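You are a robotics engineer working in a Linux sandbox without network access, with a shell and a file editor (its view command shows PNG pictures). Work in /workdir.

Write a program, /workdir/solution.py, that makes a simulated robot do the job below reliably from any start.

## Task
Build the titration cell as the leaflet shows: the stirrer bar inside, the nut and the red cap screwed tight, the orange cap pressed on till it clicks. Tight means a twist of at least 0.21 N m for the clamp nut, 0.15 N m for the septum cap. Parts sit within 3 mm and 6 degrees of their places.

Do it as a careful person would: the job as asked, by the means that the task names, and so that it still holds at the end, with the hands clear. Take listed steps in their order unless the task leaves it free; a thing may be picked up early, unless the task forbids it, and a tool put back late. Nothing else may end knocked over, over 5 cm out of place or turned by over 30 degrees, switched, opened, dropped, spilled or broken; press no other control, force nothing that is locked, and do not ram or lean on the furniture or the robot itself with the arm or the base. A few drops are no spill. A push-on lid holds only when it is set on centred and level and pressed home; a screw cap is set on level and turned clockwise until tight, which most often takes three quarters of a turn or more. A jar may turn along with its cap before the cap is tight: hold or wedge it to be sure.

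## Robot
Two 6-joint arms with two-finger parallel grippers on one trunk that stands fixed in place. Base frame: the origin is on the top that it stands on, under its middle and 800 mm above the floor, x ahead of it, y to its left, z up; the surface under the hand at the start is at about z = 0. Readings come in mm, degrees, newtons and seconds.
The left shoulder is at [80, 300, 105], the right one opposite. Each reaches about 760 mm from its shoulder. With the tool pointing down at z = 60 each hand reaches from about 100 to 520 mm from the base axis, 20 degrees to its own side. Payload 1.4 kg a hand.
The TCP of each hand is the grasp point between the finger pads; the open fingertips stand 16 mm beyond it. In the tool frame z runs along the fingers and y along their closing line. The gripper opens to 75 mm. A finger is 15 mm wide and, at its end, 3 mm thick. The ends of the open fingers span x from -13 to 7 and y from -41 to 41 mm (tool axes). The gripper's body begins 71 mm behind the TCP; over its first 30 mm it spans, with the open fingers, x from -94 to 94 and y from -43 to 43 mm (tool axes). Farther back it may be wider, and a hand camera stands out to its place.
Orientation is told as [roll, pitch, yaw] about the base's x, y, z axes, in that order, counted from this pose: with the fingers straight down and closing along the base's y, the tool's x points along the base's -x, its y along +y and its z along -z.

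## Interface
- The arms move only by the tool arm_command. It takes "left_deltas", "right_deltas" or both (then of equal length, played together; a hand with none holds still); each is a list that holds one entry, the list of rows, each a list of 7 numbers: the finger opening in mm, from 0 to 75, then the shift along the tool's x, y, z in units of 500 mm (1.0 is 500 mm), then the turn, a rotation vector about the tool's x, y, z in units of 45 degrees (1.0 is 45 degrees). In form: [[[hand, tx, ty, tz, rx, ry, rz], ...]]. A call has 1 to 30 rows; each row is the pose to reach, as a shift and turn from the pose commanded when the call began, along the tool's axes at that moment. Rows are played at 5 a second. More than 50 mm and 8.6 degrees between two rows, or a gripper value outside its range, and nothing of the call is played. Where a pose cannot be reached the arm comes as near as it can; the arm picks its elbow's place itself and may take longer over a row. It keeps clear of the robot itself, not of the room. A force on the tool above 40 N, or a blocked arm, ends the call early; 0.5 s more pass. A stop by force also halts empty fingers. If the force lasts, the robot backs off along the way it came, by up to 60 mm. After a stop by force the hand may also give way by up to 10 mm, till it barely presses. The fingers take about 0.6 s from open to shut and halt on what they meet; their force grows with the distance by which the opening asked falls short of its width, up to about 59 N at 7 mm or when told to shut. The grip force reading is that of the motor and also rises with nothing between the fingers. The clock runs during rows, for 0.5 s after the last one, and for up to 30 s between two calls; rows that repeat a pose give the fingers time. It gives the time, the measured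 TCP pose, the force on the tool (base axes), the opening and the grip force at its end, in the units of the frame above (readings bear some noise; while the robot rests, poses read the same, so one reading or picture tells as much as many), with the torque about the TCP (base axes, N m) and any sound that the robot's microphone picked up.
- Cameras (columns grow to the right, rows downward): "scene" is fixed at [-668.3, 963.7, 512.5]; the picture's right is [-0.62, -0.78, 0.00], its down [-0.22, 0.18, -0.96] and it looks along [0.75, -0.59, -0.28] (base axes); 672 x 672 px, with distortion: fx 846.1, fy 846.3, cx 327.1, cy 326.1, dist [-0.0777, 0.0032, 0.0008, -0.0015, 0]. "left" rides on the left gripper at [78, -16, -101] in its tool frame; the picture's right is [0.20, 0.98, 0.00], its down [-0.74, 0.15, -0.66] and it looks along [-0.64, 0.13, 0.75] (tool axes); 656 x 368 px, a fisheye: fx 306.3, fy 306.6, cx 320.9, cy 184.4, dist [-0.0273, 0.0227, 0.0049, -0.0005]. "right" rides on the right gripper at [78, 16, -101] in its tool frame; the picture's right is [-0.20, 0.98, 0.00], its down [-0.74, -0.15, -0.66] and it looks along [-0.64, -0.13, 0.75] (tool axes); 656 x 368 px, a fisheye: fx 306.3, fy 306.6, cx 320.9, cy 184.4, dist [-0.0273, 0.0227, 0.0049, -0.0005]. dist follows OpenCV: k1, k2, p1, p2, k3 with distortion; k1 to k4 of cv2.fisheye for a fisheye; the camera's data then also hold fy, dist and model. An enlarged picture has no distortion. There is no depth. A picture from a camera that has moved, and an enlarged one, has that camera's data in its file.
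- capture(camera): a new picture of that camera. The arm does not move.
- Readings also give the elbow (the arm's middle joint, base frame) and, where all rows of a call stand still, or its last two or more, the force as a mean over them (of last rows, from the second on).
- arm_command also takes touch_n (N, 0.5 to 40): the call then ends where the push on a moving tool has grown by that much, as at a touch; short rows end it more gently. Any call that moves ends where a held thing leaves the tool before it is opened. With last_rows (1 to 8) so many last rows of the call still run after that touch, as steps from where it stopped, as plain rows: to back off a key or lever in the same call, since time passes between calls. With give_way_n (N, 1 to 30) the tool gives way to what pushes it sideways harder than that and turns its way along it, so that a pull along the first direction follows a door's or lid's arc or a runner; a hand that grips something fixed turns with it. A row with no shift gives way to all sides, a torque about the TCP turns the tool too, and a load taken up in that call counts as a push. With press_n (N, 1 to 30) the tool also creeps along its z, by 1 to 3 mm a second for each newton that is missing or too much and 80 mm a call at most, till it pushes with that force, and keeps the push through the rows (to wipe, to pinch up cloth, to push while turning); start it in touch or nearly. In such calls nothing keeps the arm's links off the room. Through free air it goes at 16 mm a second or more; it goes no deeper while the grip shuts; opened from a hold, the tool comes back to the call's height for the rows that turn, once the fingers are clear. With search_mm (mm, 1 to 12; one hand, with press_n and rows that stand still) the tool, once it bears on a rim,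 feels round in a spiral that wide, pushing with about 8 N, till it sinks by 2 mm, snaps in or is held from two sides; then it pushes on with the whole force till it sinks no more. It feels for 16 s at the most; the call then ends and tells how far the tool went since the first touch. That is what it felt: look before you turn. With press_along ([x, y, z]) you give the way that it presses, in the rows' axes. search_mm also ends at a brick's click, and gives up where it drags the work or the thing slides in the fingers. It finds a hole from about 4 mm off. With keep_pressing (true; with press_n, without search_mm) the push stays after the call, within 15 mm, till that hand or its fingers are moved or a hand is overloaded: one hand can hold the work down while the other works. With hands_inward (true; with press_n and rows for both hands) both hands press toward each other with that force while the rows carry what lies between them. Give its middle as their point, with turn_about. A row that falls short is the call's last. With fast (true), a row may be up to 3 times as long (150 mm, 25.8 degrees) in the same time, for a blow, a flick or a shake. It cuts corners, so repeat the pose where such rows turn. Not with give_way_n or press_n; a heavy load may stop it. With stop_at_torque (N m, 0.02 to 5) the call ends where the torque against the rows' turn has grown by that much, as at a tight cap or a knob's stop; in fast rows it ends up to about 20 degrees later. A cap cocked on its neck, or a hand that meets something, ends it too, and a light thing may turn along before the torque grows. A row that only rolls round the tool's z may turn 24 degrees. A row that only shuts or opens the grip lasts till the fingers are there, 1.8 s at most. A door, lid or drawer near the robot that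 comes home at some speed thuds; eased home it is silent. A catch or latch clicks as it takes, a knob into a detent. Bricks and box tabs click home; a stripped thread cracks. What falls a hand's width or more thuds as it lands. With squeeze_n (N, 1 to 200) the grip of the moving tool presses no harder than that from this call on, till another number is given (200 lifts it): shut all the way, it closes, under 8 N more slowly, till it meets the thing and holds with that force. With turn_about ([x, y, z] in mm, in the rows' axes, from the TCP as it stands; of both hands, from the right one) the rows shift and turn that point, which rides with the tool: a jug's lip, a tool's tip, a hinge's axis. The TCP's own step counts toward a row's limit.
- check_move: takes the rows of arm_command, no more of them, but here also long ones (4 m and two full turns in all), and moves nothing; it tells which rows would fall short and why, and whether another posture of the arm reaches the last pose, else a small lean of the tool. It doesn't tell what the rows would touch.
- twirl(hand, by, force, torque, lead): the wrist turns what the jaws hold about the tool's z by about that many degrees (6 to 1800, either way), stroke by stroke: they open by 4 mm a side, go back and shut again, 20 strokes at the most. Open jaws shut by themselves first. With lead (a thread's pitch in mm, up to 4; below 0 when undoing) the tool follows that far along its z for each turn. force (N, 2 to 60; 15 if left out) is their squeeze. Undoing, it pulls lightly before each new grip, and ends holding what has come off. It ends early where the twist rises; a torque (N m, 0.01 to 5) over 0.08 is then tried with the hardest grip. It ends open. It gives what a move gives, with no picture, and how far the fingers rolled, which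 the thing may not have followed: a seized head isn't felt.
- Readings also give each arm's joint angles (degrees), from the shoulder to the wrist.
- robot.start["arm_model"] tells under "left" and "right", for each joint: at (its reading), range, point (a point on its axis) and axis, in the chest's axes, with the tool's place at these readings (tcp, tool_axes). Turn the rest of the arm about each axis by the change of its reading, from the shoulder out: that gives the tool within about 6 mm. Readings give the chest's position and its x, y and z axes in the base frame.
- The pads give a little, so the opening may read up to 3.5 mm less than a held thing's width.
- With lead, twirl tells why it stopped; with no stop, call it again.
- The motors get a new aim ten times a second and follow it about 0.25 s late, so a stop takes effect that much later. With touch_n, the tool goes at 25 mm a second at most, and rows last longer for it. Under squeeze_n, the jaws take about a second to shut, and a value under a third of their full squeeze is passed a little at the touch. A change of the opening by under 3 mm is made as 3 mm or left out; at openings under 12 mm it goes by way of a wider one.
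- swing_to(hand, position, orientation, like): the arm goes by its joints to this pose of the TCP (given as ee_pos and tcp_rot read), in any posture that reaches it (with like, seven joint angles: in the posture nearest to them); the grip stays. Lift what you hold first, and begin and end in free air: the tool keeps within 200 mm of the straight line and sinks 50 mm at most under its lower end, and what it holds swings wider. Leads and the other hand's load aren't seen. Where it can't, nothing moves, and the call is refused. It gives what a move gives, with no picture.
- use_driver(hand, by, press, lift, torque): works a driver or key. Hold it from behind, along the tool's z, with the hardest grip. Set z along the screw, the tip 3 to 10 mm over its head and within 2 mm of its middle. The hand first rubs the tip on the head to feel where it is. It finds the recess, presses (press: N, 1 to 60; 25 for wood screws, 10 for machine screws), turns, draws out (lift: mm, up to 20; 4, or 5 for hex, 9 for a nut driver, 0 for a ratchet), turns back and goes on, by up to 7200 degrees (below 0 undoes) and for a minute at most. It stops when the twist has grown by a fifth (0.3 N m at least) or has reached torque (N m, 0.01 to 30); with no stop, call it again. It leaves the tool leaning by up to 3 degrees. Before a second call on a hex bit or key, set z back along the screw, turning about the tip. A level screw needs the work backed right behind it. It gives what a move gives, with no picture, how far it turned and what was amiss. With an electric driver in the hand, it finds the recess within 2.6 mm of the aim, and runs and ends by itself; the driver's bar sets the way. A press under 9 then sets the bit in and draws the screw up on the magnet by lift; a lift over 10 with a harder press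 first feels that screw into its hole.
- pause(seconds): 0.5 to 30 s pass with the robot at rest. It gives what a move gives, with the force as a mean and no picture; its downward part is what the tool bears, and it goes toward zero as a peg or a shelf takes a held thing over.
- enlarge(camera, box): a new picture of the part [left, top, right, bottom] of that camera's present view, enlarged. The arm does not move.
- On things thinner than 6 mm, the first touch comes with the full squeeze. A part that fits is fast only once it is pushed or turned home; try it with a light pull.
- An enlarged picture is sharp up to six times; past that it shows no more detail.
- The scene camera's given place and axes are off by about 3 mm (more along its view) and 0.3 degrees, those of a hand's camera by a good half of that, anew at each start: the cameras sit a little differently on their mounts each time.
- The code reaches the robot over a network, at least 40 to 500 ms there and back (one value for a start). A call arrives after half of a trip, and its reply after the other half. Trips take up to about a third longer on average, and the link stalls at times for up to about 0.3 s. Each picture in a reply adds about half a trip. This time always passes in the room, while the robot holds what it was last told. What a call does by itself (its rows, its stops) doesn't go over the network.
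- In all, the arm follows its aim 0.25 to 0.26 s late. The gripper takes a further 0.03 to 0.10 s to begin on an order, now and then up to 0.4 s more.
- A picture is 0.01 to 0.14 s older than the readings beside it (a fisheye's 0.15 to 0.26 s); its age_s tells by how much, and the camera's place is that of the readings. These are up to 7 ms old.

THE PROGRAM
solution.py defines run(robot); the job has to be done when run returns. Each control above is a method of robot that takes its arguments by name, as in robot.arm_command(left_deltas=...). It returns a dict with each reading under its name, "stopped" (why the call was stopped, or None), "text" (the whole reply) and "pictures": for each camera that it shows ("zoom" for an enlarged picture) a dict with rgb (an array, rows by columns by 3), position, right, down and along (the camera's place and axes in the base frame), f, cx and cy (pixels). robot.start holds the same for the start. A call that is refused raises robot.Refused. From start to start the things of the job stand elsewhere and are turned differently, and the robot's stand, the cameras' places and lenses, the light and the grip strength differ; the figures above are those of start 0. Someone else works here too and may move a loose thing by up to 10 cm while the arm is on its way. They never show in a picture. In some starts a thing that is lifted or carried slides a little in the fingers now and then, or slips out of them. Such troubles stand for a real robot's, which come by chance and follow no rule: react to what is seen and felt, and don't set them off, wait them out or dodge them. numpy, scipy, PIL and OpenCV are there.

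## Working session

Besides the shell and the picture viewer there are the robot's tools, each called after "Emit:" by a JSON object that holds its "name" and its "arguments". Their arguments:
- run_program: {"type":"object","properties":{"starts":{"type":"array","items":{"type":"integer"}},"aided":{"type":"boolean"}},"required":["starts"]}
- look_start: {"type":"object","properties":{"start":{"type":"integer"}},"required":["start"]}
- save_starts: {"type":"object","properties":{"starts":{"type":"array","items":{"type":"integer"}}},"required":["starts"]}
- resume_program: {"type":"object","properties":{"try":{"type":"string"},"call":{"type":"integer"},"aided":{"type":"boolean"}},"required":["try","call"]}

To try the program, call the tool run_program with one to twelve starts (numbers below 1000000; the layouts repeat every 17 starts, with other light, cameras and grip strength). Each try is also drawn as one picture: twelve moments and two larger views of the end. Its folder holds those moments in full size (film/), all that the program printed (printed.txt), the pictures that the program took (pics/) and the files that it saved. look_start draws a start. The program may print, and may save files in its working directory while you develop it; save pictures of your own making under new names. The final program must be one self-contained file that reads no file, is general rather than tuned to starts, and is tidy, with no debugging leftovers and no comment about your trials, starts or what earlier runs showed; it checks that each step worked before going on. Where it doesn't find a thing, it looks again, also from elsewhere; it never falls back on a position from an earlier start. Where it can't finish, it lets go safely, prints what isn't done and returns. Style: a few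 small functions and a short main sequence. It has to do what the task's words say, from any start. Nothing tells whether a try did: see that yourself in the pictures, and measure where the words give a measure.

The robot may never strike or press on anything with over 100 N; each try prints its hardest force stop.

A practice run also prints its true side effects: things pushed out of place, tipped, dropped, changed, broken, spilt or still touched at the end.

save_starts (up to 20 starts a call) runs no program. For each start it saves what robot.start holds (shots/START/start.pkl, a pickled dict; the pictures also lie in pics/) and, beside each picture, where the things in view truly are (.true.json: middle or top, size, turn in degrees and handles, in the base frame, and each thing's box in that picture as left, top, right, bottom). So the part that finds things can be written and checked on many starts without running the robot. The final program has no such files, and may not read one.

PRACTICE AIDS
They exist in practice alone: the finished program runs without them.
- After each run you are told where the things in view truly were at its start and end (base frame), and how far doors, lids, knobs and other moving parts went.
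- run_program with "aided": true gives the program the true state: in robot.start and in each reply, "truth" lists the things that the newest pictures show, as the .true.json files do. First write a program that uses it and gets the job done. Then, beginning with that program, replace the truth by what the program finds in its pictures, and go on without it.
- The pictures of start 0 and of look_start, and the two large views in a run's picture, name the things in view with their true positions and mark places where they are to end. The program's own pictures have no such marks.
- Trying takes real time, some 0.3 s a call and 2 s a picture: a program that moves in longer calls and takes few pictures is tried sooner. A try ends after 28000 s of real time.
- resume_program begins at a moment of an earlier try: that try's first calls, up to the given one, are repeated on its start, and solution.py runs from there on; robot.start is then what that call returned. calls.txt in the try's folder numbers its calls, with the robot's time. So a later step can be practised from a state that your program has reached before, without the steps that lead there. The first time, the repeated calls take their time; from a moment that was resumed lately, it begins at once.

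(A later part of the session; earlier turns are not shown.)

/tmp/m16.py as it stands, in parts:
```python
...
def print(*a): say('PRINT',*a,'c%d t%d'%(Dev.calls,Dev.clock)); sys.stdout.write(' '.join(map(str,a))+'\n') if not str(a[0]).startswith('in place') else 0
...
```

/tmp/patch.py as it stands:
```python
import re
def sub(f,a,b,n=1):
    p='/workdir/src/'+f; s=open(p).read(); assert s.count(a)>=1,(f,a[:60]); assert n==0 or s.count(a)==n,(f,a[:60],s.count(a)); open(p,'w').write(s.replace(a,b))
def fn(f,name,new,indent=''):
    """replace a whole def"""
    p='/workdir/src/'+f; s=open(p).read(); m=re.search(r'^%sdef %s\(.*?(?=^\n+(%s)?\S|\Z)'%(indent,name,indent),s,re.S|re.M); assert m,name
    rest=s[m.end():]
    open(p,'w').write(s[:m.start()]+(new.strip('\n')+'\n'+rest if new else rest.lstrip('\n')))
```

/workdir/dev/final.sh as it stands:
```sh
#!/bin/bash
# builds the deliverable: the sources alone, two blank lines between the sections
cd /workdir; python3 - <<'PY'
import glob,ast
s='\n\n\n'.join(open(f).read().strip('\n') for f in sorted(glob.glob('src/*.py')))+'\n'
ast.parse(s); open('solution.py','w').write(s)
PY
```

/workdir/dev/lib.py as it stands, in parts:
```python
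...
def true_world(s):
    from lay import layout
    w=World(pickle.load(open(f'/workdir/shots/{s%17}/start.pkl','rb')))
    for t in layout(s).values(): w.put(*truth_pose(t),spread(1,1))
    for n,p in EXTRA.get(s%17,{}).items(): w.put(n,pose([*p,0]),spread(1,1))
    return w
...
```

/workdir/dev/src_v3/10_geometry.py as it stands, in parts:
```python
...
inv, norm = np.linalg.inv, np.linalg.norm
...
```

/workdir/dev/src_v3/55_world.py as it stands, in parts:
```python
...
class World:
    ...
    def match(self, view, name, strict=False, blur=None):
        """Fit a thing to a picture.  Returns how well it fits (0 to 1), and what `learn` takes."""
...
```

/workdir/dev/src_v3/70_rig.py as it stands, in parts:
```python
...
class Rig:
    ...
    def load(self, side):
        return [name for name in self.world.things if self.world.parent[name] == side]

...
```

```bash
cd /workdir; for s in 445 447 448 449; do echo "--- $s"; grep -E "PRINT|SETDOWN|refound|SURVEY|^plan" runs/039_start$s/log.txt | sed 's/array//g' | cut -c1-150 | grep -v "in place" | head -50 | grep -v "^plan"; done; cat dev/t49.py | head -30
```

```text
--- 445
SURVEY 230 calls 98 pics 664s common [3. 5. 0.] sta:1 ele:3 sto:3 BAD:leaflet[-9.  6. -0.]/2 sti:5 lid:4 BAD:clamp nut[-11.  -3.   0.]/0 sep:3 red:6 y
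PRINT tight: clamp nut, 0.40 N m c641 t1563
PRINT forced red cap c783 t1806
SETDOWN red cap [([291.5,  52.3,   0.7]), ([291.5,  52.3,   0.7]), ([160., -20.,   0.]), ([260., -20.,   0.]), ([ 200., -120.,    0.])] skip 2
refound red cap [162.8 -17.4   0.3] [ 0. -0.  1.] {'name': 'septum cap', 'centre': [166.0, -23.0, 11.0], 'size': [25.0, 25.0, 21.0], 'yaw': -40.0, 'ti
PRINT tight: red cap, 0.34 N m c974 t2296
PRINT clicked: orange cap c1350 t3052
--- 447
SURVEY 349 calls 160 pics 920s common [14.  9.  0.] sta:6 BAD:electrode holder[7. 7. 0.]/2 BAD:stopper holder[ 8. -1. -0.]/177 BAD:leaflet[-9.  9. -0.
PRINT forced clamp nut c509 t1255
SETDOWN clamp nut [([  75.3, -117.2,    1.8]), ([  75.3, -117.2,    1.8]), ([ 340. , -440. ,    0.1]), ([ 320. , -180. ,    0.1]), ([ 320. , -340. ,  
refound clamp nut [ 343.7 -440.9   -0.1] [ 0. -0.  1.] {'name': 'clamp nut', 'centre': [319.0, -452.0, 9.0], 'size': [28.0, 28.0, 17.0], 'yaw': 39.0, 
PRINT tight: clamp nut, 0.38 N m c853 t2072
PRINT the septum does not go in c932 t2234
PRINT forced red cap c1007 t2435
SETDOWN red cap [([265.3,  68.4,   0.1]), ([265.3,  68.4,   0.1]), ([340., 200.,  -0.]), ([340., 400.,  -0.]), ([340., 300.,  -0.])] skip 2
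refound red cap [345.9 198.5  -0.2] [0. 0. 1.] {'name': 'septum cap', 'centre': [346.0, 185.0, 11.0], 'size': [25.0, 25.0, 21.0], 'yaw': 100.0, 'tilt'
PRINT tight: red cap, 0.35 N m c1218 t2978
PRINT forced blue electrode c1377 t3286
SETDOWN blue electrode [([ 414. , -310.9,    4.8]), ([ 414. , -310.9,    4.8])] skip 1
refound blue electrode [ 415.  -310.5    5.4] [ 0. -0.  1.] {'name': 'blue indicator electrode', 'centre': [394.0, -325.0, 65.0], 'size': [17.0, 17.0,
PRINT clicked: orange cap c1694 t3934
--- 448
SURVEY 240 calls 105 pics 608s common [ 4. -1. -0.] sta:2 BAD:electrode holder[-1. -2. -0.]/180 BAD:stopper holder[-2. -0.  0.]/180 lea:5 sti:1 lid:2 
PRINT forced clamp nut c404 t918
SETDOWN clamp nut [([196.7, -92.5,   1.8]), ([196.7, -92.5,   1.8]), ([160. , -40. ,   0.1]), ([ 380. , -300. ,    0.1]), ([ 200. , -140. ,    0.1])] 
refound clamp nut [161.5 -37.4   0.2] [ 0. -0.  1.] {'name': 'clamp nut', 'centre': [157.0, -39.0, 9.0], 'size': [28.0, 28.0, 17.0], 'yaw': -135.0, 't
PRINT tight: clamp nut, 0.39 N m c691 t1622
PRINT the septum does not go in c769 t1778
PRINT forced red cap c854 t1991
PRINT the red cap slipped out of the fingers c857 t2001
refound red cap [365.8 143.9  20.3] [-0.  0. -1.] {'name': 'septum cap', 'centre': [359.0, 145.0, 11.0], 'size': [25.0, 25.0, 21.0], 'yaw': 134.0, 'ti
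SETDOWN red cap [([140. , -13.4,  18.4])] skip 2
refound red cap [139.1  -8.5  13.5] [-0. -1. -0.] {'name': 'septum cap', 'centre': [133.0, -20.0, 12.0], 'size': [25.0, 25.0, 21.0], 'yaw': 179.0, 'ti
PRINT the red cap slipped out of the fingers c978 t2341
refound red cap [142.2 -26.4  22.4] [-0.  0. -1.] {'name': 'septum cap', 'centre': [139.0, -28.0, 11.0], 'size': [25.0, 25.0, 21.0], 'yaw': 131.0, 'ti
SETDOWN red cap [([160. , -46.6,  18.4])] skip 0
refound red cap [163.9 -55.1  13.5] [0. 1. 0.] {'name': 'septum cap', 'centre': [159.0, -45.0, 12.0], 'size': [25.0, 25.0, 21.0], 'yaw': 179.0, 'tilt'
PRINT the red cap came off its thread c1136 t2764
PRINT tight: red cap, 0.36 N m c1252 t3042
PRINT forced blue electrode c1348 t3224
SETDOWN blue electrode [([ 481.5, -356.2,    3.1]), ([ 481.5, -356.2,    3.1])] skip 1
refound blue electrode [ 481.5 -356.7    4.9] [0. 0. 1.] {'name': 'blue indicator electrode', 'centre': [478.0, -354.0, 65.0], 'size': [17.0, 17.0, 11
SETDOWN green electrode [([140., -20.,   0.])] skip 0
PRINT the orange cap slipped out of the fingers c1698 t3924
refound orange cap [367.4 169.1  12.4] [-0.1 -1.   0. ] {'name': 'drying tube cap', 'centre': [360.0, 162.0, 13.0], 'size': [25.0, 25.0, 16.0], 'yaw':
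--- 449
SURVEY 225 calls 81 pics 614s common [-1. -7.  0.] sta:3 ele:6 sto:6 BAD:leaflet[ 18. -11.  -0.]/2 sti:3 lid:8 cla:8 BAD:septum[-10.  -2.   0.]/0 BAD:
PRINT forced clamp nut c379 t931
SETDOWN clamp nut [([247.9, 238.2,   0.7]), ([247.9, 238.2,   0.7]), ([360., 260.,   0.]), ([160.,  40.,   0.]), ([280., 320.,   0.])] skip 2
refound clamp nut [361.3 260.5  -0.1] [ 0. -0.  1.] {'name': 'clamp nut', 'centre': [355.0, 268.0, 9.0], 'size': [28.0, 28.0, 17.0], 'yaw': -94.0, 'ti
PRINT tight: clamp nut, 0.40 N m c673 t1689
PRINT forced red cap c830 t1999
SETDOWN red cap [([427.6, 360. ,  -0.3]), ([427.6, 360. ,  -0.3]), ([360., 300.,  -0.]), ([160.,  40.,  -0.]), ([280., 240.,  -0.])] skip 2
refound red cap [367.1 300.1  -0. ] [-0. -0.  1.] {'name': 'septum cap', 'centre': [360.0, 308.0, 11.0], 'size': [25.0, 25.0, 21.0], 'yaw': 90.0, 'til
PRINT tight: red cap, 0.35 N m c1024 t2482
PRINT forced blue electrode c1125 t2685
SETDOWN blue electrode [([484.1, -76.5,   4.8]), ([484.1, -76.5,   4.8])] skip 1
refound stopper holder [ 252.1 -196.8    0. ] [0. 0. 1.] {'name': 'stopper holder', 'centre': [260.0, -190.0, 11.0], 'size': [137.0, 44.0, 21.0], 'yaw
refound blue electrode [484.2 -76.5   5. ] [ 0. -0.  1.] {'name': 'blue indicator electrode', 'centre': [489.0, -64.0, 65.0], 'size': [17.0, 17.0, 118
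PRINT clicked: orange cap c1492 t3490
exec(open('/workdir/dev/lib.py').read())
run=sys.argv[1]; a,b=int(sys.argv[2]),int(sys.argv[3])
def trace(run):
    with open(run+'/trace.pkl','rb') as f:
        while True:
            try: yield pickle.load(f)
            except EOFError: return
np.set_printoptions(precision=0,suppress=True,linewidth=200)
if __name__=='__main__':
  for c,kw,r in trace(run):
    if a<=c<=b:
        side=[s for s in SIDES if s+'_deltas' in kw][0]; rows=np.array(kw[side+'_deltas'][0])
        st=[t for t in r.get('truth',[]) if t['name']=='titration stand']
        print(c,side[0],len(rows),'t%.0f'%r['clock'],np.array(r[side+'_ee_pos']),np.array(r[side+'_tcp_rot']),'q',np.array(r[side+'_joint angles']),'F',np.array(r[side+'_wrist_force']),st and (st[0]['centre'][:2],st[0]['yaw']),(r['stopped'] or '')[:30])
```

```bash
cd /workdir; python3 - <<'EOF'
import pickle,glob,numpy as np
last=None
for f in sorted(glob.glob('runs/039_start447/dbg/*.pkl'),key=lambda f:int(f.split('/')[-1][:-4])):
    d=pickle.load(open(f,'rb')); t=d['truth'].get('stand')
    if t and (last is None or np.linalg.norm(np.subtract(t['centre'],last))>1.5): print(f[-7:],d['call'],t['centre'],t['yaw'],'previous seen at call',lc if last is not None else None); last=t['centre']
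    if t: lc=d['call']
EOF
```

```text
001.pkl 10 [316.0, -57.0, 67.0] -81.0 previous seen at call None
023.pkl 93 [229.0, -43.0, 67.0] -81.0 previous seen at call 90
```

```bash
cd /workdir; python3 dev/t49.py runs/039_start447 84 94; grep -n -A22 "== septum" runs/039_start445/log.txt | grep -v "^[0-9]*-  p[0-9]" | cut -c1-190 | head -20; for s in 447 448; do python3 - <<EOF
import re
L=open('runs/039_start$s/log.txt').read().split('\n')
a=[i for i,l in enumerate(L) if l.startswith('== septum')][0]; b=[i for i,l in enumerate(L) if l.startswith('== red cap')][0]
for l in L[a:b]:
    if not re.match(r'\s+(p\d|F|!|i\d)',l): print(l[:120])
EOF
done
```

```text
84 l 15 t211 [169. 282. 167.] [  1. -26. -16.] q [  9. -48.   0. 123.  79.  88.  -6.] F [0. 1. 1.] ([316.0, -57.0], -81.0) 
87 l 15 t217 [225. 494. 247.] [ 26.  -9. -32.] q [-40. -21.   0.  97.  75.  90. -70.] F [-0.  0. -0.] ([316.0, -57.0], -81.0) 
89 r 26 t228 [ 222. -111.  186.] [ -6. -22.  19.] q [ 56.  -9.   0.  99.  76. 108.  36.] F [-1. -1. -1.] ([316.0, -57.0], -81.0) 
92 r 22 t241 [ 312. -383.  167.] [  0. -19.  31.] q [-20.  -6.   0. 100.  74.  75. -50.] F [-2.  0. -1.] ([229.0, -43.0], -81.0) 
340:== septum c644
341-plan left lean 52 stop None air 6.0
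342-   ? 646 left hand would fall short: row 16, 17, 18, 19, 20, 21 (row 16: the arm would meet the other arm; short by 18.0 mm and 2.0 degrees; no clear posture reaches the last pose from h
343-   ? 647 left hand would fall short: row 15, 16, 17, 18, 19, 20 (row 15: the arm would meet the other arm; short by 19.0 mm and 2.0 degrees; no clear posture reaches the last pose from h
344-   ? 648 left hand would fall short: row 12, 13, 14, 15, 16, 17 (row 12: the arm would meet the other arm; short by 20.0 mm and 2.0 degrees; no clear posture reaches the last pose from h
345-   ? 649 left hand would fall short: row 18, 19, 20, 21, 22, 23 (row 18: the arm would meet the other arm; short by 9.0 mm and 0.0 degrees; no clear posture reaches the last pose from he
346-   ? 650 left hand would fall short: row 11, 12, 13, 14, 15, 16 (row 11: the arm would meet the other arm; short by 19.0 mm and 0.0 degrees; no clear posture reaches the last pose from h
347-   ? 651 left hand would fall short: row 22, 23, 24, 25, 26, 27 (row 22: the arm would meet the other arm; short by 18.0 mm and 0.0 degrees; no clear posture reaches the last pose from h
348-   ? 652 left hand would fall short: row 11, 12, 13, 14, 15, 16 (row 11: the arm would meet the other arm; short by 19.0 mm and 0.0 degrees; no clear posture reaches the last pose from h
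349-   ? 653 left hand would fall short: row 15, 16, 17, 18, 19, 20 (row 15: the arm would meet the other arm; short by 18.0 mm and 0.0 degrees; no clear posture reaches the last pose from h
350-   ? 654 left hand would fall short: row 16, 17, 18, 19, 20, 21 (row 16: the arm would meet the other arm; short by 18.0 mm and 0.0 degrees; no clear posture reaches the last pose from h
351-   ? 655 left hand would fall short: row 16, 17, 18, 19, 20, 21 (row 16: the arm would meet the other arm; short by 17.0 mm and 0.0 degrees; no clear posture reaches the last pose from h
352-   ? 656 left hand would fall short: row 12, 13, 14, 15, 16, 17 (row 12: the arm would meet the other arm; short by 19.0 mm and 0.0 degrees; no clear posture reaches the last pose from h
353-   ? 657 left hand would fall short: row 16, 17, 18, 19, 20, 21 (row 16: the arm would meet the other arm; short by 18.0 mm and 0.0 degrees; no clear posture reaches the last pose from h
354-   ? 658 left hand would fall short: row 16, 17, 18, 19, 20, 21 (row 16: the arm would meet the other arm; short by 18.0 mm and 2.0 degrees; no clear posture reaches the last pose from h
355-   ? 659 left hand would fall short: row 15, 16, 17, 18, 19, 20 (row 15: the arm would meet the other arm; short by 19.0 mm and 2.0 degrees; no clear posture reaches the last pose from h
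356-   ? 660 left hand would fall short: row 12, 13, 14, 15, 16, 17 (row 12: the arm would meet the other arm; short by 20.0 mm and 2.0 degrees; no clear posture reaches the last pose from h
357-   ? 661 left hand would fall short: row 18, 19, 20, 21, 22, 23 (row 18: the arm would meet the other arm; short by 9.0 mm and 0.0 degrees; no clear posture reaches the last pose from he
358-   ? 662 left hand would fall short: row 11, 12, 13, 14, 15, 16 (row 11: the arm would meet the other arm; short by 19.0 mm and 0.0 degrees; no clear posture reaches the last pose from h
359-   ? 663 left hand would fall short: row 22, 23, 24, 25, 26, 27 (row 22: the arm would meet the other arm; short by 18.0 mm and 0.0 degrees; no clear posture reaches the last pose from h
== septum c856
plan right lean 22 stop None air 12.0
held [ 4.2  0.  20.7] [-0.4 -0.  -0.9] 13.2
hands ['left', 'right']
  align c903 off seat [0.2 0.8 9.5] tilt 0.2 lag [-0.1 -0.6 -0.2 -0.2  0.  -0. ] F [0.0, -0.9, 0.9] [0.01, 0.03, -0.02] 
  lower c906 off seat [ 0.1 -0.   2.8] tilt 0.4 lag [ 0.1  0.2 -3.1 -0.2  0.1  0.1] F [-1.0, 0.3, 3.7] [0.03, -0.01, -0.
  seen c908 off seat [0.1 0.1 3. ] tilt 0.6 lag [ 0.1  0.2 -3.1 -0.2  0.1  0.1] F [-1.0, 0.3, 3.7] [0.03, -0.01, -0.02] 
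  pressed 5 c910 off seat [-0.4  0.6  2.9] tilt 0.9 lag [ 0.5 -0.2 -2.9 -0.5  0.2 -0.1] F [-0.4, -2.1, 2.1] [0.02, 0.01,
  lower c912 off seat [-0.2  0.4  3. ] tilt 1.1 lag [ 0.4  0.  -3.2 -0.7  0.3 -0.1] F [-0.7, -1.8, 3.2] [0.08, 0.01, 0.0
  seen c914 off seat [0.1 0.1 3. ] tilt 1.2 lag [ 0.4  0.  -3.2 -0.7  0.3 -0.1] F [-0.7, -1.8, 3.2] [0.08, 0.01, 0.0] q4
  pressed 10 c916 off seat [-0.3  0.1  2.8] tilt 1.2 lag [ 0.8  0.  -3.  -0.7  0.4  0.1] F [0.5, -1.3, 4.8] [0.04, 0.03,
  lower c918 off seat [-0.3  0.1  3. ] tilt 1.5 lag [ 0.8  0.1 -3.3 -1.   0.6  0. ] F [-1.9, -1.6, 2.0] [0.08, 0.05, 0.0
  seen c922 off seat [0.2 0.1 2.9] tilt 1.5 lag [ 0.7  0.1 -3.3 -0.9  0.6  0. ] F [-1.5, -1.3, 1.8] [0.06, 0.02, 0.01] q
  pressed 15 c924 off seat [0.1 0.1 3. ] tilt 1.3 lag [ 0.8  0.  -3.5 -0.7  0.4 -0. ] F [-0.5, -2.1, 4.2] [0.02, -0.04, 
  lower c926 off seat [ 0.4 -0.1  3. ] tilt 1.4 lag [ 0.5  0.2 -3.2 -0.8  0.5  0. ] F [-1.7, -1.9, 2.3] [0.06, 0.05, 0.0
  seen c927 off seat [0.1 0.2 2.9] tilt 1.3 lag [ 0.5  0.2 -3.2 -0.8  0.5  0. ] F [-1.7, -1.9, 2.3] [0.06, 0.05, 0.01] q
  pressed 20 c929 off seat [0.3 0.1 2.6] tilt 1.1 lag [ 0.4  0.2 -3.  -0.6  0.4  0.1] F [0.2, 0.3, 2.9] [0.05, 0.01, 0.0
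  lower c931 off seat [0.2 0.2 2.7] tilt 1.4 lag [ 0.5  0.2 -3.2 -0.9  0.6  0. ] F [-0.3, -2.6, 2.5] [0.05, 0.01, 0.0] q
  push_home False c932 off seat [0.2 0.5 2.7] tilt 1.5 lag [ 0.5  0.2 -3.2 -0.9  0.6  0. ] F [-0.3, -2.6, 2.5] [0.05, 0.
PRINT the septum does not go in c932 t2234
let go septum lid c935
inspect stand True c944
inspect electrode holder True c947
inspect stopper holder True c950
inspect septum True c954
plan left lean 70 stop None air 12.0
== septum c954
plan left lean 70 stop None air 12.0
  seen c975 off seat [ 0.1 -0.1  0.2] tilt 1.2 lag [ 0.3 -0.1  0.9 -0.1  0.  -0.1] F [0.7, -0.4, 0.5] [0.04, 0.04, -0.03
  pressed 5 c977 off seat [0.7 0.2 0.1] tilt 1.3 lag [-0.4 -0.4  1.   0.1  0.   0.1] F [0.4, 0.5, -0.5] [0.02, 0.04, -0.
  seen c978 off seat [ 0.4 -0.1  0.2] tilt 2.1 lag [-0.4 -0.4  1.   0.1  0.   0.1] F [0.4, 0.5, -0.5] [0.02, 0.04, -0.01
  pressed 10 c980 off seat [-0.3 -0.3  0.2] tilt 2.2 lag [ 0.3 -0.3  1.   0.3 -0.2 -0.1] F [0.1, 0.5, -1.3] [-0.06, -0.0
  push_home True c981 off seat [-0.1 -0.1  0.1] tilt 2.9 lag [ 0.3 -0.3  1.   0.3 -0.2 -0.1] F [0.1, 0.5, -1.3] [-0.06, 
let go septum lid c983
truth {'name': 'septum', 'centre': [189.0, -50.0, 154.0], 'size': [15.0, 15.0, 16.0], 'yaw': 53.0, 'tilt': 0, 'foot_top_
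PRINT in place: septum c984 t2386
== septum c694
plan right lean 22 stop None air 12.0
held [ 4.3 -0.  20.7] [-0.4  0.  -0.9] 13.2
hands ['left', 'right']
  align c740 off seat [-0.6 -0.7 11. ] tilt 0.2 lag [ 0.5  0.6 -1.6 -0.1  0.1  0.1] F [-0.5, -0.7, 0.4] [0.0, 0.0, -0.02
  lower c743 off seat [-0.   0.8  1.6] tilt 0.5 lag [-0.  -0.9 -3.1 -0.2  0.4 -0. ] F [-0.2, -0.9, 0.4] [-0.05, 0.0, 0.0
  seen c745 off seat [0.2 0.4 2.2] tilt 0.2 lag [-0.  -0.9 -3.1 -0.2  0.4 -0. ] F [-0.2, -0.9, 0.4] [-0.05, 0.0, 0.03] q
  pressed 5 c747 off seat [-0.1  0.7  2.2] tilt 0.5 lag [ 0.2 -1.1 -3.1 -0.6  0.3 -0.1] F [-0.7, -0.7, -1.0] [0.06, -0.0
  lower c749 off seat [0.2 0.3 2.2] tilt 0.5 lag [-0.1 -0.7 -3.2 -0.6  0.3 -0.1] F [-1.6, -1.4, 0.3] [0.02, -0.05, 0.02]
  seen c751 off seat [0.3 0.3 2.2] tilt 0.6 lag [-0.1 -0.7 -3.2 -0.6  0.3 -0.1] F [-1.6, -1.4, 0.3] [0.02, -0.05, 0.02] 
  pressed 10 c753 off seat [ 0.5 -0.   2.3] tilt 0.4 lag [-0.3 -0.4 -3.3 -0.5  0.1  0.1] F [-1.0, -0.5, -0.2] [-0.01, -0
  lower c755 off seat [ 0.5 -0.   2.3] tilt 0.7 lag [-0.3 -0.3 -3.1 -0.7  0.3  0.1] F [-2.5, -1.2, 0.5] [0.0, -0.03, -0.
  seen c759 off seat [0.5 0.2 2.2] tilt 0.7 lag [-0.3 -0.3 -3.1 -0.7  0.3  0.1] F [-0.5, -1.8, 1.8] [-0.01, -0.01, 0.04]
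  pressed 15 c761 off seat [0.4 0.3 2.1] tilt 0.6 lag [-0.3 -0.5 -3.  -0.6  0.1  0.1] F [-1.6, -1.0, 1.0] [0.0, -0.04, 0
  lower c763 off seat [0.5 0.1 2.1] tilt 0.6 lag [-0.4 -0.3 -3.2 -0.6  0.1  0.1] F [-1.7, -1.0, 0.0] [0.01, -0.01, -0.01
  seen c764 off seat [0.5 0.2 2. ] tilt 0.6 lag [-0.4 -0.3 -3.2 -0.6  0.1  0.1] F [-1.7, -1.0, 0.0] [0.01, -0.01, -0.01]
  pressed 20 c766 off seat [-0.1  0.8  2.2] tilt 0.7 lag [ 0.2 -0.9 -3.3 -0.7  0.2 -0. ] F [-0.9, -0.3, 1.2] [0.05, 0.0,
  lower c768 off seat [0.2 0.5 2.2] tilt 0.7 lag [-0.1 -0.6 -3.2 -0.7  0.2  0.1] F [-1.8, 0.2, 1.0] [-0.01, -0.02, 0.02]
  push_home False c769 off seat [0.3 0.3 2.1] tilt 0.7 lag [-0.1 -0.6 -3.2 -0.7  0.2  0.1] F [-1.8, 0.2, 1.0] [-0.01, -0
PRINT the septum does not go in c769 t1778
let go septum lid c772
inspect stand True c780
inspect electrode holder True c783
inspect stopper holder True c786
inspect septum True c789
plan right lean 70 stop None air 12.0
== septum c789
plan right lean 70 stop None air 12.0
  seen c814 off seat [0.3 0.1 0.3] tilt 0.3 lag [-0.1 -0.1 -0.1 -0.1  0.  -0.1] F [-0.4, 0.1, -1.1] [-0.03, 0.01, 0.01] 
  pressed 5 c816 off seat [0.  0.6 0.2] tilt 0.2 lag [ 0.2 -0.7  0.   0.  -0.  -0.1] F [-0.8, -0.5, -0.1] [-0.01, -0.01,
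  seen c817 off seat [0.2 0.2 0.2] tilt 0.3 lag [ 0.2 -0.7  0.   0.  -0.  -0.1] F [-0.8, -0.5, -0.1] [-0.01, -0.01, 0.01
  pressed 10 c819 off seat [ 0.9 -0.6  0.6] tilt 0.2 lag [-0.6  0.1 -0.4  0.  -0.1  0. ] F [-0.3, -0.4, -0.3] [-0.04, 0.
  push_home True c820 off seat [0.7 0.  0.3] tilt 0.5 lag [-0.6  0.1 -0.4  0.  -0.1  0. ] F [-0.3, -0.4, -0.3] [-0.04, 0
let go septum lid c822
truth {'name': 'septum', 'centre': [344.0, -48.0, 154.0], 'size': [15.0, 15.0, 16.0], 'yaw': 153.0, 'tilt': 0, 'foot_top
PRINT in place: septum c823 t1925
```

```bash
cd /workdir; python3 - <<EOF
import re
L=open('runs/039_start448/log.txt').read().split('\n')
a=[i for i,l in enumerate(L) if 'came off its thread' in l][0]
out=[l[:150] for l in L[a-45:a+30] if not re.match(r'\s+(F|i\d)',l)]
print('\n'.join(out))
EOF
```

```text
  p279 l stand 0.73 [-0.2 -1.4 -1.5  0.  -0.3 -0.2] chi 2 est-true [ 5.7 -1.1 -0.7] 0
  p279 l lid 0.77 [ 0.2  1.1  0.5 -0.3  0.1  0. ] chi 4 est-true [ 5.9 -1.7 -0.6] 0
  p279 l septum 0.55 [ 0.5 -0.9 -0.7  0.1  0.1 -0. ] chi 1 est-true [ 5.7 -2.2 -0.6] 0
  p279 l septum 0.55 [ 0.5 -0.6 -0.6  0.2 -0.2  0. ] chi 0 est-true [ 5.7 -2.2 -0.6] 0
  p279 l red cap 0.70 [ 0.2 -3.5 -3.4 -1.7  1.5  0.3] chi 5 est-true [ 7.  -0.3  2.9] 2
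  p280 r lid 0.79 [-1.2  0.5 -1.1  0.3  0.1  0.1] chi 3 est-true [ 5.9 -1.6 -0.6] 0
  p280 r clamp nut 0.67 [-0.4 -0.  -0.1  0.1  0.1 -0. ] chi 0 est-true [ 6.  -2.  -1.3] 0
  p280 r septum 0.60 [-0.5 -0.2  0.1 -0.   0.   0. ] chi 0 est-true [ 5.7 -2.2 -0.6] 0
  p280 r red cap 0.51 [ 0.8  0.6  0.   0.3 -0.3 -0.1] chi 1 est-true [ 7.1 -1.1 -0.3] 1
  p280 r red cap 0.55 [ 1.2  1.3  0.1  0.9 -2.2  0.1] chi 1 est-true [ 7.1 -1.1 -0.3] 1
  p281 l stand 0.73 [ 0.1 -1.  -0.9  0.1 -0.1 -0. ] chi 1 est-true [ 5.7 -1.  -0.7] 0
  p281 l lid 0.80 [-0.1  1.1  0.6 -0.2  0.1  0. ] chi 2 est-true [ 6.  -1.6 -0.6] 0
  p281 l septum 0.50 [ 0.4 -0.7 -0.3  0.1  0.1 -0. ] chi 1 est-true [ 5.7 -2.2 -0.5] 0
  p281 l red cap 0.67 [ 0.4 -1.9 -0.7 -0.3  0.3  0. ] chi 1 est-true [ 6.2 -1.3  0.3] 1
  p282 r lid 0.80 [-0.8 -0.   0.1 -0.1  0.1  0.1] chi 1 est-true [ 6.  -1.6 -0.6] 0
  p282 r clamp nut 0.64 [ 0.1 -0.   0.2  0.1  0.1  0. ] chi 1 est-true [ 6.1 -2.  -1.3] 0
  p282 r septum 0.53 [ 0.2  0.2  0.1 -0.1 -0.   0. ] chi 0 est-true [ 5.7 -2.2 -0.5] 0
  p282 r septum 0.57 [0.1 0.6 0.1 0.  0.  0. ] chi 0 est-true [ 5.7 -2.2 -0.5] 0
  p282 r red cap 0.50 [ 0.5  0.4  0.1  0.1 -0.1  0. ] chi 1 est-true [ 6.4 -1.6  0.3] 0
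  p282 r red cap 0.50 [ 0.6  1.   0.1  0.3 -1.2  0. ] chi 0 est-true [ 6.4 -1.6  0.3] 0
  p283 l stand 0.73 [ 0.1 -0.9 -1.   0.1 -0.1 -0. ] chi 1 est-true [ 5.7 -1.  -0.7] 0
  p283 l lid 0.79 [-0.1  1.1  0.4 -0.2  0.1 -0. ] chi 2 est-true [ 6.  -1.6 -0.6] 0
  p283 l septum 0.51 [ 0.3 -0.4 -0.2  0.   0.2 -0. ] chi 1 est-true [ 5.7 -2.2 -0.5] 0
  p283 l septum 0.57 [ 0.3 -0.1 -0.2  0.1  0.   0. ] chi 0 est-true [ 5.7 -2.2 -0.5] 0
  p283 l red cap 0.68 [-0.  -1.5 -0.9 -0.2  0.2  0. ] chi 2 est-true [ 7.1 -2.2 -0.4] 1
  p284 r lid 0.80 [-0.5 -0.5 -0.2 -0.   0.1  0. ] chi 1 est-true [ 6.  -1.6 -0.6] 0
  p284 r clamp nut 0.67 [ 0.1 -0.2  0.1  0.1  0.  -0. ] chi 1 est-true [ 6.  -2.  -1.3] 0
  p284 r septum 0.57 [ 0.2  0.2  0.1 -0.   0.   0. ] chi 0 est-true [ 5.7 -2.2 -0.5] 0
  p284 r red cap 0.53 [ 0.5  0.4  0.1  0.1 -0.1  0. ] chi 0 est-true [ 6.9 -1.9  0.5] 1
  p284 r red cap 0.55 [ 0.3  0.8  0.1  0.  -1.4  0. ] chi 0 est-true [ 6.9 -1.9  0.5] 1
  align c1123 off seat [-0.6 -0.1 18.9] tilt 0.2 lag [ 0.5  0.   0.8  0.  -0.2 -0. ] F [0.1, 0.6, 0.3] [-0.03, 0.02, -0.01] q4 -23 g 23.3
  lower c1127 off seat [0.3 0.9 3.9] tilt 1.1 lag [-0.2 -0.9 -3.4 -0.7  0.8  0. ] F [-1.5, -1.6, -1.6] [0.17, -0.17, 0.02] q4 -30 g 23.3
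  p285 l stand 0.74 [ 0.6 -0.8 -1.1  0.1 -0.1  0.1] chi 2 est-true [ 5.6 -1.  -0.7] 0
  p285 l lid 0.81 [ 0.2  1.1  0.4 -0.2  0.  -0. ] chi 4 est-true [ 6.  -1.6 -0.6] 0
  p285 l red cap 0.70 [ 0.8 -4.1 -1.9 -1.2  1.   0.5] chi 3 est-true [ 6.8 -1.4  0.3] 0
  p286 r stand 0.77 [-0.4  0.2 -0.   0.   0.  -0.2] chi 1 est-true [ 5.6 -1.  -0.7] 0
  p286 r lid 0.75 [-0.3 -0.1 -0.2 -0.1  0.1  0. ] chi 1 est-true [ 6.  -1.6 -0.6] 0
  p286 r clamp nut 0.65 [ 0.6 -0.2  0.2 -0.   0.1 -0. ] chi 1 est-true [ 6.1 -2.  -1.3] 0
  p286 r red cap 0.43 [ 0.5  0.4  0.4 -0.   0.1  0.2] chi 0 est-true [ 7.  -1.6  0.4] 0
  p286 r red cap 0.49 [ 1.6  1.9  1.6 -0.2  0.2  0. ] chi 1 est-true [ 7.  -1.6  0.4] 0
  push_home True c1129 off seat [0.3 0.6 4.2] tilt 0.4 lag [-0.2 -0.9 -3.4 -0.7  0.8  0. ] F [-1.5, -1.6, -1.6] [0.17, -0.17, 0.02] q4 -30 g 23.3
range [65, 60]
  turn -60.0 did -60.0 tw 0.08 True [2.0, -1.9, -0.1] 13.9
  p287 r lid 0.78 [-0.9 -0.5 -0.9 -0.2  0.2  0.5] chi 3 est-true [ 6.  -1.6 -0.6] 0
  p287 r red cap none
PRINT the red cap came off its thread c1136 t2764
  p288 r stand 0.64 [-0.2  1.1  0.2  0.3  0.4  0. ] chi 3 est-true [ 5.6 -1.1 -0.7] 0
inspect stand True c1145
  p289 r electrode holder 0.68 [ 1.2  0.2 -2.6 -0.1 -0.   0.1] chi 2 est-true [ 2.4 -3.3 -0.3] 0
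inspect electrode holder True c1148
  p290 r stopper holder 0.74 [-2.   0.4  0.2 -0.1  0.4  0.1] chi 2 est-true [ 2.5 -1.7 -0.5] 0
inspect stopper holder True c1151
  p291 r red cap 0.77 [ 0.8  0.5  1.2  0.4 -0.5 -0. ] chi 0 est-true [ 6.7 -2.2 -1.6] 0
inspect red cap True c1154
plan right lean 46 stop None air 12.0
== red cap c1154
plan right lean 46 stop None air 12.0
  p292 l stand 0.70 [-0.  -0.2 -2.4  0.1  0.3  0.1] chi 1 est-true [ 5.6 -1.1 -0.7] 0
  p293 r red cap 0.82 [-0.4  0.4  0.6  0.1  0.4  0. ] chi 1 est-true [ 6.8 -2.2 -0.3] 0
  p294 r red cap 0.78 [-0.7  0.6  0.1  0.   0.1  0. ] chi 5 est-true [ 6.6 -2.1  0.2] 0
  p295 r red cap 0.81 [-0.   0.3  0.2 -0.   0.2  0. ] chi 1 est-true [ 6.4 -2.   0.2] 0
  p296 r lid 0.76 [-0.5  0.3  0.2  0.4 -0.   0.1] chi 2 est-true [ 6.  -1.6 -0.6] 0
  p296 r clamp nut 0.79 [ 0.1  0.1 -0.1  0.   0.2  0. ] chi 0 est-true [ 6.1 -2.1 -1.3] 0
  p296 r red cap 0.63 [ 0.1  0.2  0.1 -0.7  0.4 -0. ] chi 0 est-true [ 6.6 -2.2  0.2] 0
  push_home True c1174 off seat [-0.1  0.   4. ] tilt 0.5 lag [0.  0.1 0.  0.  0.  0. ] F [1.9, -0.5, -0.1] [-0.02, 0.07, 0.02] q4 35 g 24.0
range [90, 50]
  turn -70.0 did -69.3 tw 0.05 True [1.5, -1.4, 0.3] 15.3
  p297 r lid 0.75 [-0.1 -0.5 -0.   0.3  0.2 -0. ] chi 1 est-true [ 6.  -1.7 -0.6] 0
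  p297 r red cap 0.74 [-0.   0.7 -0.7  0.6 -0.2 -0. ] chi 1 est-true [ 6.7 -2.1  0.3] 0
  regrip c1181 off seat [0.  0.1 3.6] tilt 0.1 lag [ 0.5  0.3  0.  -0.  -0.2  0.1] F [-2.4, -0.4, 0.0] [-0.01, -0.05, 0.0] q4 79 g 24.6
  turn -120.0 did -119.2 tw 0.09 True [0.5, -0.5, 0.1] 15.3
  p298 r lid 0.75 [-0.3 -0.4  0.1  0.3  0.1 -0. ] chi 1 est-true [ 6.  -1.7 -0.6] 0
  p298 r red cap 0.73 [-0.2  0.7 -1.   0.2 -0.1 -0. ] chi 2 est-true [ 6.8 -2.1  0.9] 0
  regrip c1191 off seat [0.  0.1 3. ] tilt 0.0 lag [ 0.3 -0.1  1.  -0.1 -0.2 -0.1] F [1.5, 0.8, 0.2] [-0.02, 0.0, 0.0] q4 79 g 24.6
  turn -120.0 did -119.1 tw 0.09 True [-1.0, -2.7, -0.4] 12.7
```

```bash
cd /workdir; cat > /tmp/p.py <<'EOF'
exec(open('/workdir/dev/patch.py').read())
sub('80_skills.py','came off its thread','is not seen on its thread')
EOF
python3 /tmp/p.py; python3 dev/timeline.py runs/038_start444 1395 1500; python3 - <<'EOF'
exec(open('/workdir/dev/fake.py').read())
w=true_world(2); print({n:w[n][:2,3].round().tolist() for n in w.things})
EOF
ls runs/038_start444/film
```

```text
 613:1396 614:1398 615:1399 616:1400 617:1401
618 1401s 677_zoom [323, 31, 128] | 619:1404 620:1405 621:1406 622:1407 623:1408
624 1408s 684_zoom [324, 30, 105] | 625:1410 626:1411 627:1412 628:1414 629:1415
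630 1415s 690_zoom [324, 30, 88] | 631:1416 632:1417 633:1418 634:1420 635:1421 636:1422 637:1425
638 1425s 698_zoom [324, 29, 122] | c 640:1435 641:1436 c 643:1441 644:1442 c 646:1450 647:1452 c 649:1460 650:1461 c 652:1475
653 1475s 713_zoom [84, 92, 203] | c 655:1486 c 657:1495
658 1495s 719_zoom [171, -167, 234] |
{'stand': [330.0, 150.0], 'electrode holder': [381.0, -110.0], 'stopper holder': [260.0, -90.0], 'leaflet': [563.0, 464.0], 'stirrer bar': [447.0, 149.0], 'lid': [273.0, 561.0], 'clamp nut': [222.0, 217.0], 'septum': [434.0, -2.0], 'red cap': [263.0, 299.0], 'yellow stopper': [453.0, -150.0], 'blue electrode': [381.0, -110.0], 'green electrode': [129.0, -179.0], 'drying tube': [380.0, -166.0], 'orange cap': [375.0, 41.0]}
00_0s.png
01_50s.png
02_105s.png
03_207s.png
04_332s.png
05_539s.png
06_780s.png
07_969s.png
08_1196s.png
09_1559s.png
10_1924s.png
11_2324s.png
```

View /workdir/runs/038_start444/film.png

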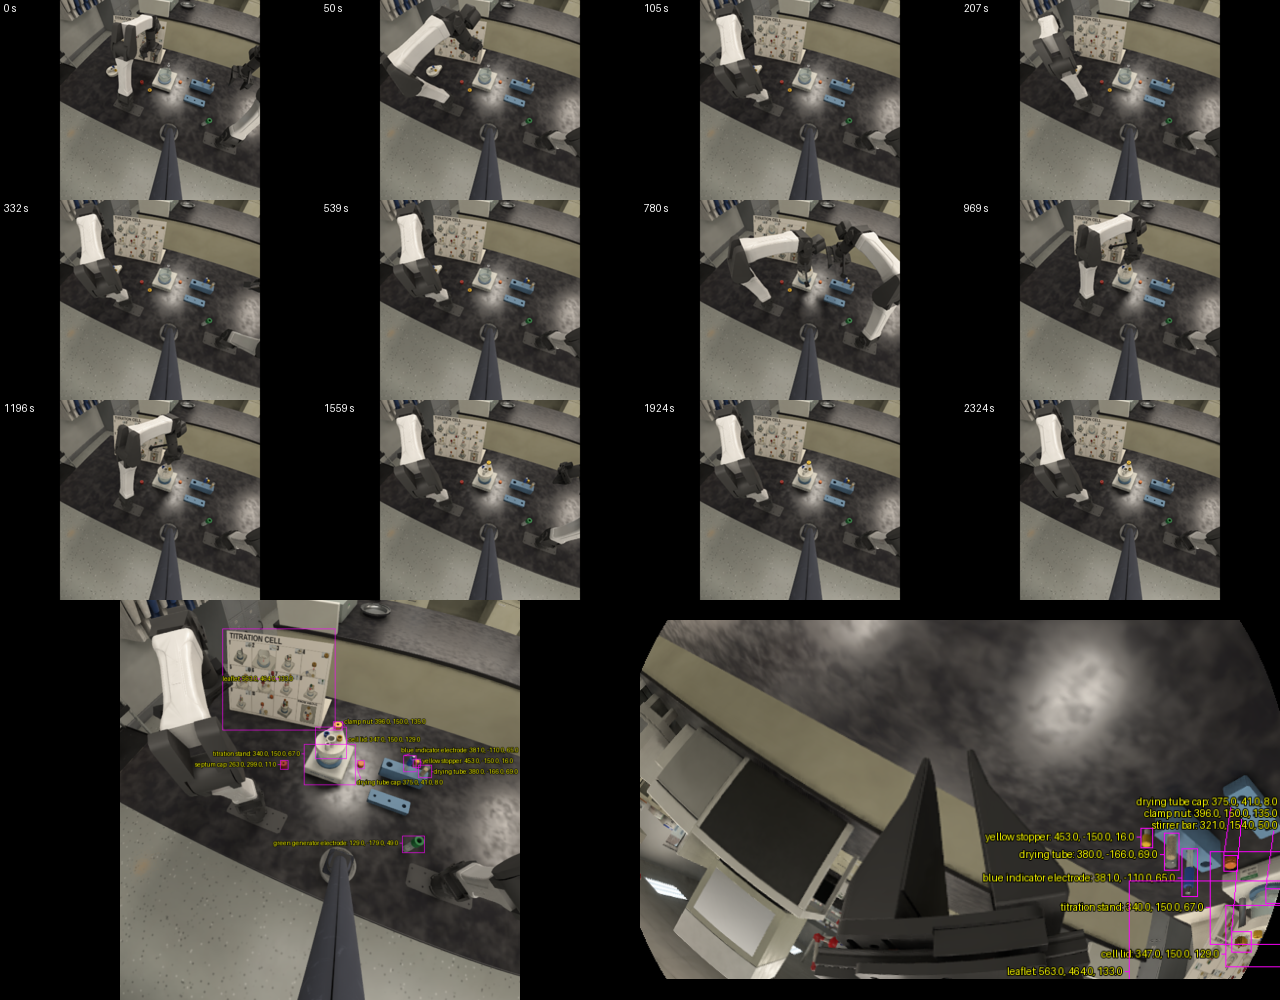

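```bash
cd /workdir; dev/final.sh; cp solution.py dev/final_v4.py; rm -rf dev/src_v4; cp -r src dev/src_v4; python3 -c "
import runpy; g=runpy.run_path('solution.py'); print('run' in g, len(open('solution.py').read().split('\n')))"; python3 -m pyflakes solution.py 2>&1 | head; awk 'length>120{print FNR}' solution.py; grep -n -i -E "open\(|truth|pickle|debug|start [0-9]|trial" solution.py; diff dev/final_v3.py solution.py
```

```text
True 2030
python3.13: No module named pyflakes
959c959
< def free_spots(room, radius, sides):
---
> def free_spots(room, radius, sides, count):
965c965
<     for _ in range(2):
---
>     for _ in range(count):
981c981,993
<     return [pose(spot) @ way for spot in free_spots(Room(world, [name]), radius, sides) for way in ways]
---
>     return [pose(spot) @ way for spot in free_spots(Room(world, [name]), radius, sides, 2) for way in ways]
> 
> 
> def bare_rests(world, side, name, T):
>     """A few poses on the bench, tilted like a given one, that suit the hand that holds a part."""
>     room = Room(world, floor=-10)  # the hand was as low as that when it took the part
>     hull, found = carry(pose(R=T[:3, :3]), PARTS[name].hull), []
>     way = pose(-UP * hull[:, 2].min(), T[:3, :3])
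>     for spot in free_spots(room, norm(hull[:, :2], axis=1).max(), [side], 30):
>         ways = np.array([pose(spot) @ spin(bearing) @ way for bearing in BEARINGS])
>         scores = room.rate(side, ways @ inv(world.local[name]), world.opening[side] + SLACK, UP * lift_of(name, way))
>         found.append((scores.max(), ways[middle_best(scores)]))
>     return [rest for score, rest in sorted(found, key=lambda pair: -pair[0])[:3] if score > 0]
1577c1589
<     set_down(rig, side, name, stopover @ holding_turn(world, side, name, stopover, False))
---
>     set_down(rig, side, name, [stopover @ holding_turn(world, side, name, stopover, False)])
1657,1658c1669,1670
< def set_down(rig, side, name, rest):
<     """Leave a held part at a pose on the bench or in its holder."""
---
> def set_down(rig, side, name, choices):
>     """Leave a held part at the first that can be reached of some poses on the bench or in its holder."""
1660c1672,1675
<     if not rig.reach(side, shifted(rest @ inv(world.local[name]), UP * lift_of(name, rest))):
---
>     for rest in choices:
>         if rig.reach(side, shifted(rest @ inv(world.local[name]), UP * lift_of(name, rest))):
>             break
>     else:
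1671a1687,1696
> def put_back(rig, side, name):
>     """Leave a held part where it was taken from or else, if it rests without a holder, at a bare place."""
>     world, (read, held) = rig.world, rig.taken_from
>     home = world.true_tool(side, read)[0] @ held
>     choices = [home, home @ holding_turn(world, side, name, home, False)]
>     if not (PARTS[name].foot and upright(home)):
>         choices += bare_rests(world, side, name, home)
>     set_down(rig, side, name, choices)
> 
> 
1686a1712,1716
> def entered(world, name):
>     """Whether a part is so far into its seat that it stays there when it is let go."""
>     return in_seat(world, name, min(PARTS[name].rest + 3.5, PARTS[name].travel + 2))
> 
> 
1801c1831
<         if in_seat(world, name, part.rest + 2):
---
>         if entered(world, name):
1858c1888
<         raise Mishap(f"the {name} came off its thread")
---
>         raise Mishap(f"the {name} is not seen on its thread")
1909c1939
<             if in_seat(world, name, PARTS[name].rest + 2.5):
---
>             if entered(world, name):
1919,1920c1949
<             read, held = rig.taken_from
<             set_down(rig, side, name, world.true_tool(side, read)[0] @ held)
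---
>             put_back(rig, side, name)
1941c1970
<     if in_seat(world, name, part.rest + 2.5):
---
>     if entered(world, name):
```

```bash
cd /workdir; python3 - <<'EOF'
import runpy,dis,builtins,types
g=runpy.run_path('solution.py'); code=compile(open('solution.py').read(),'s','exec')
def walk(c):
    for i in dis.get_instructions(c):
        if i.opname=='LOAD_GLOBAL' and i.argval not in g and not hasattr(builtins,i.argval): print('undefined',i.argval,c.co_name)
    for k in c.co_consts:
        if isinstance(k,types.CodeType): walk(k)
walk(code); print('checked')
EOF
```

```text
checked
```

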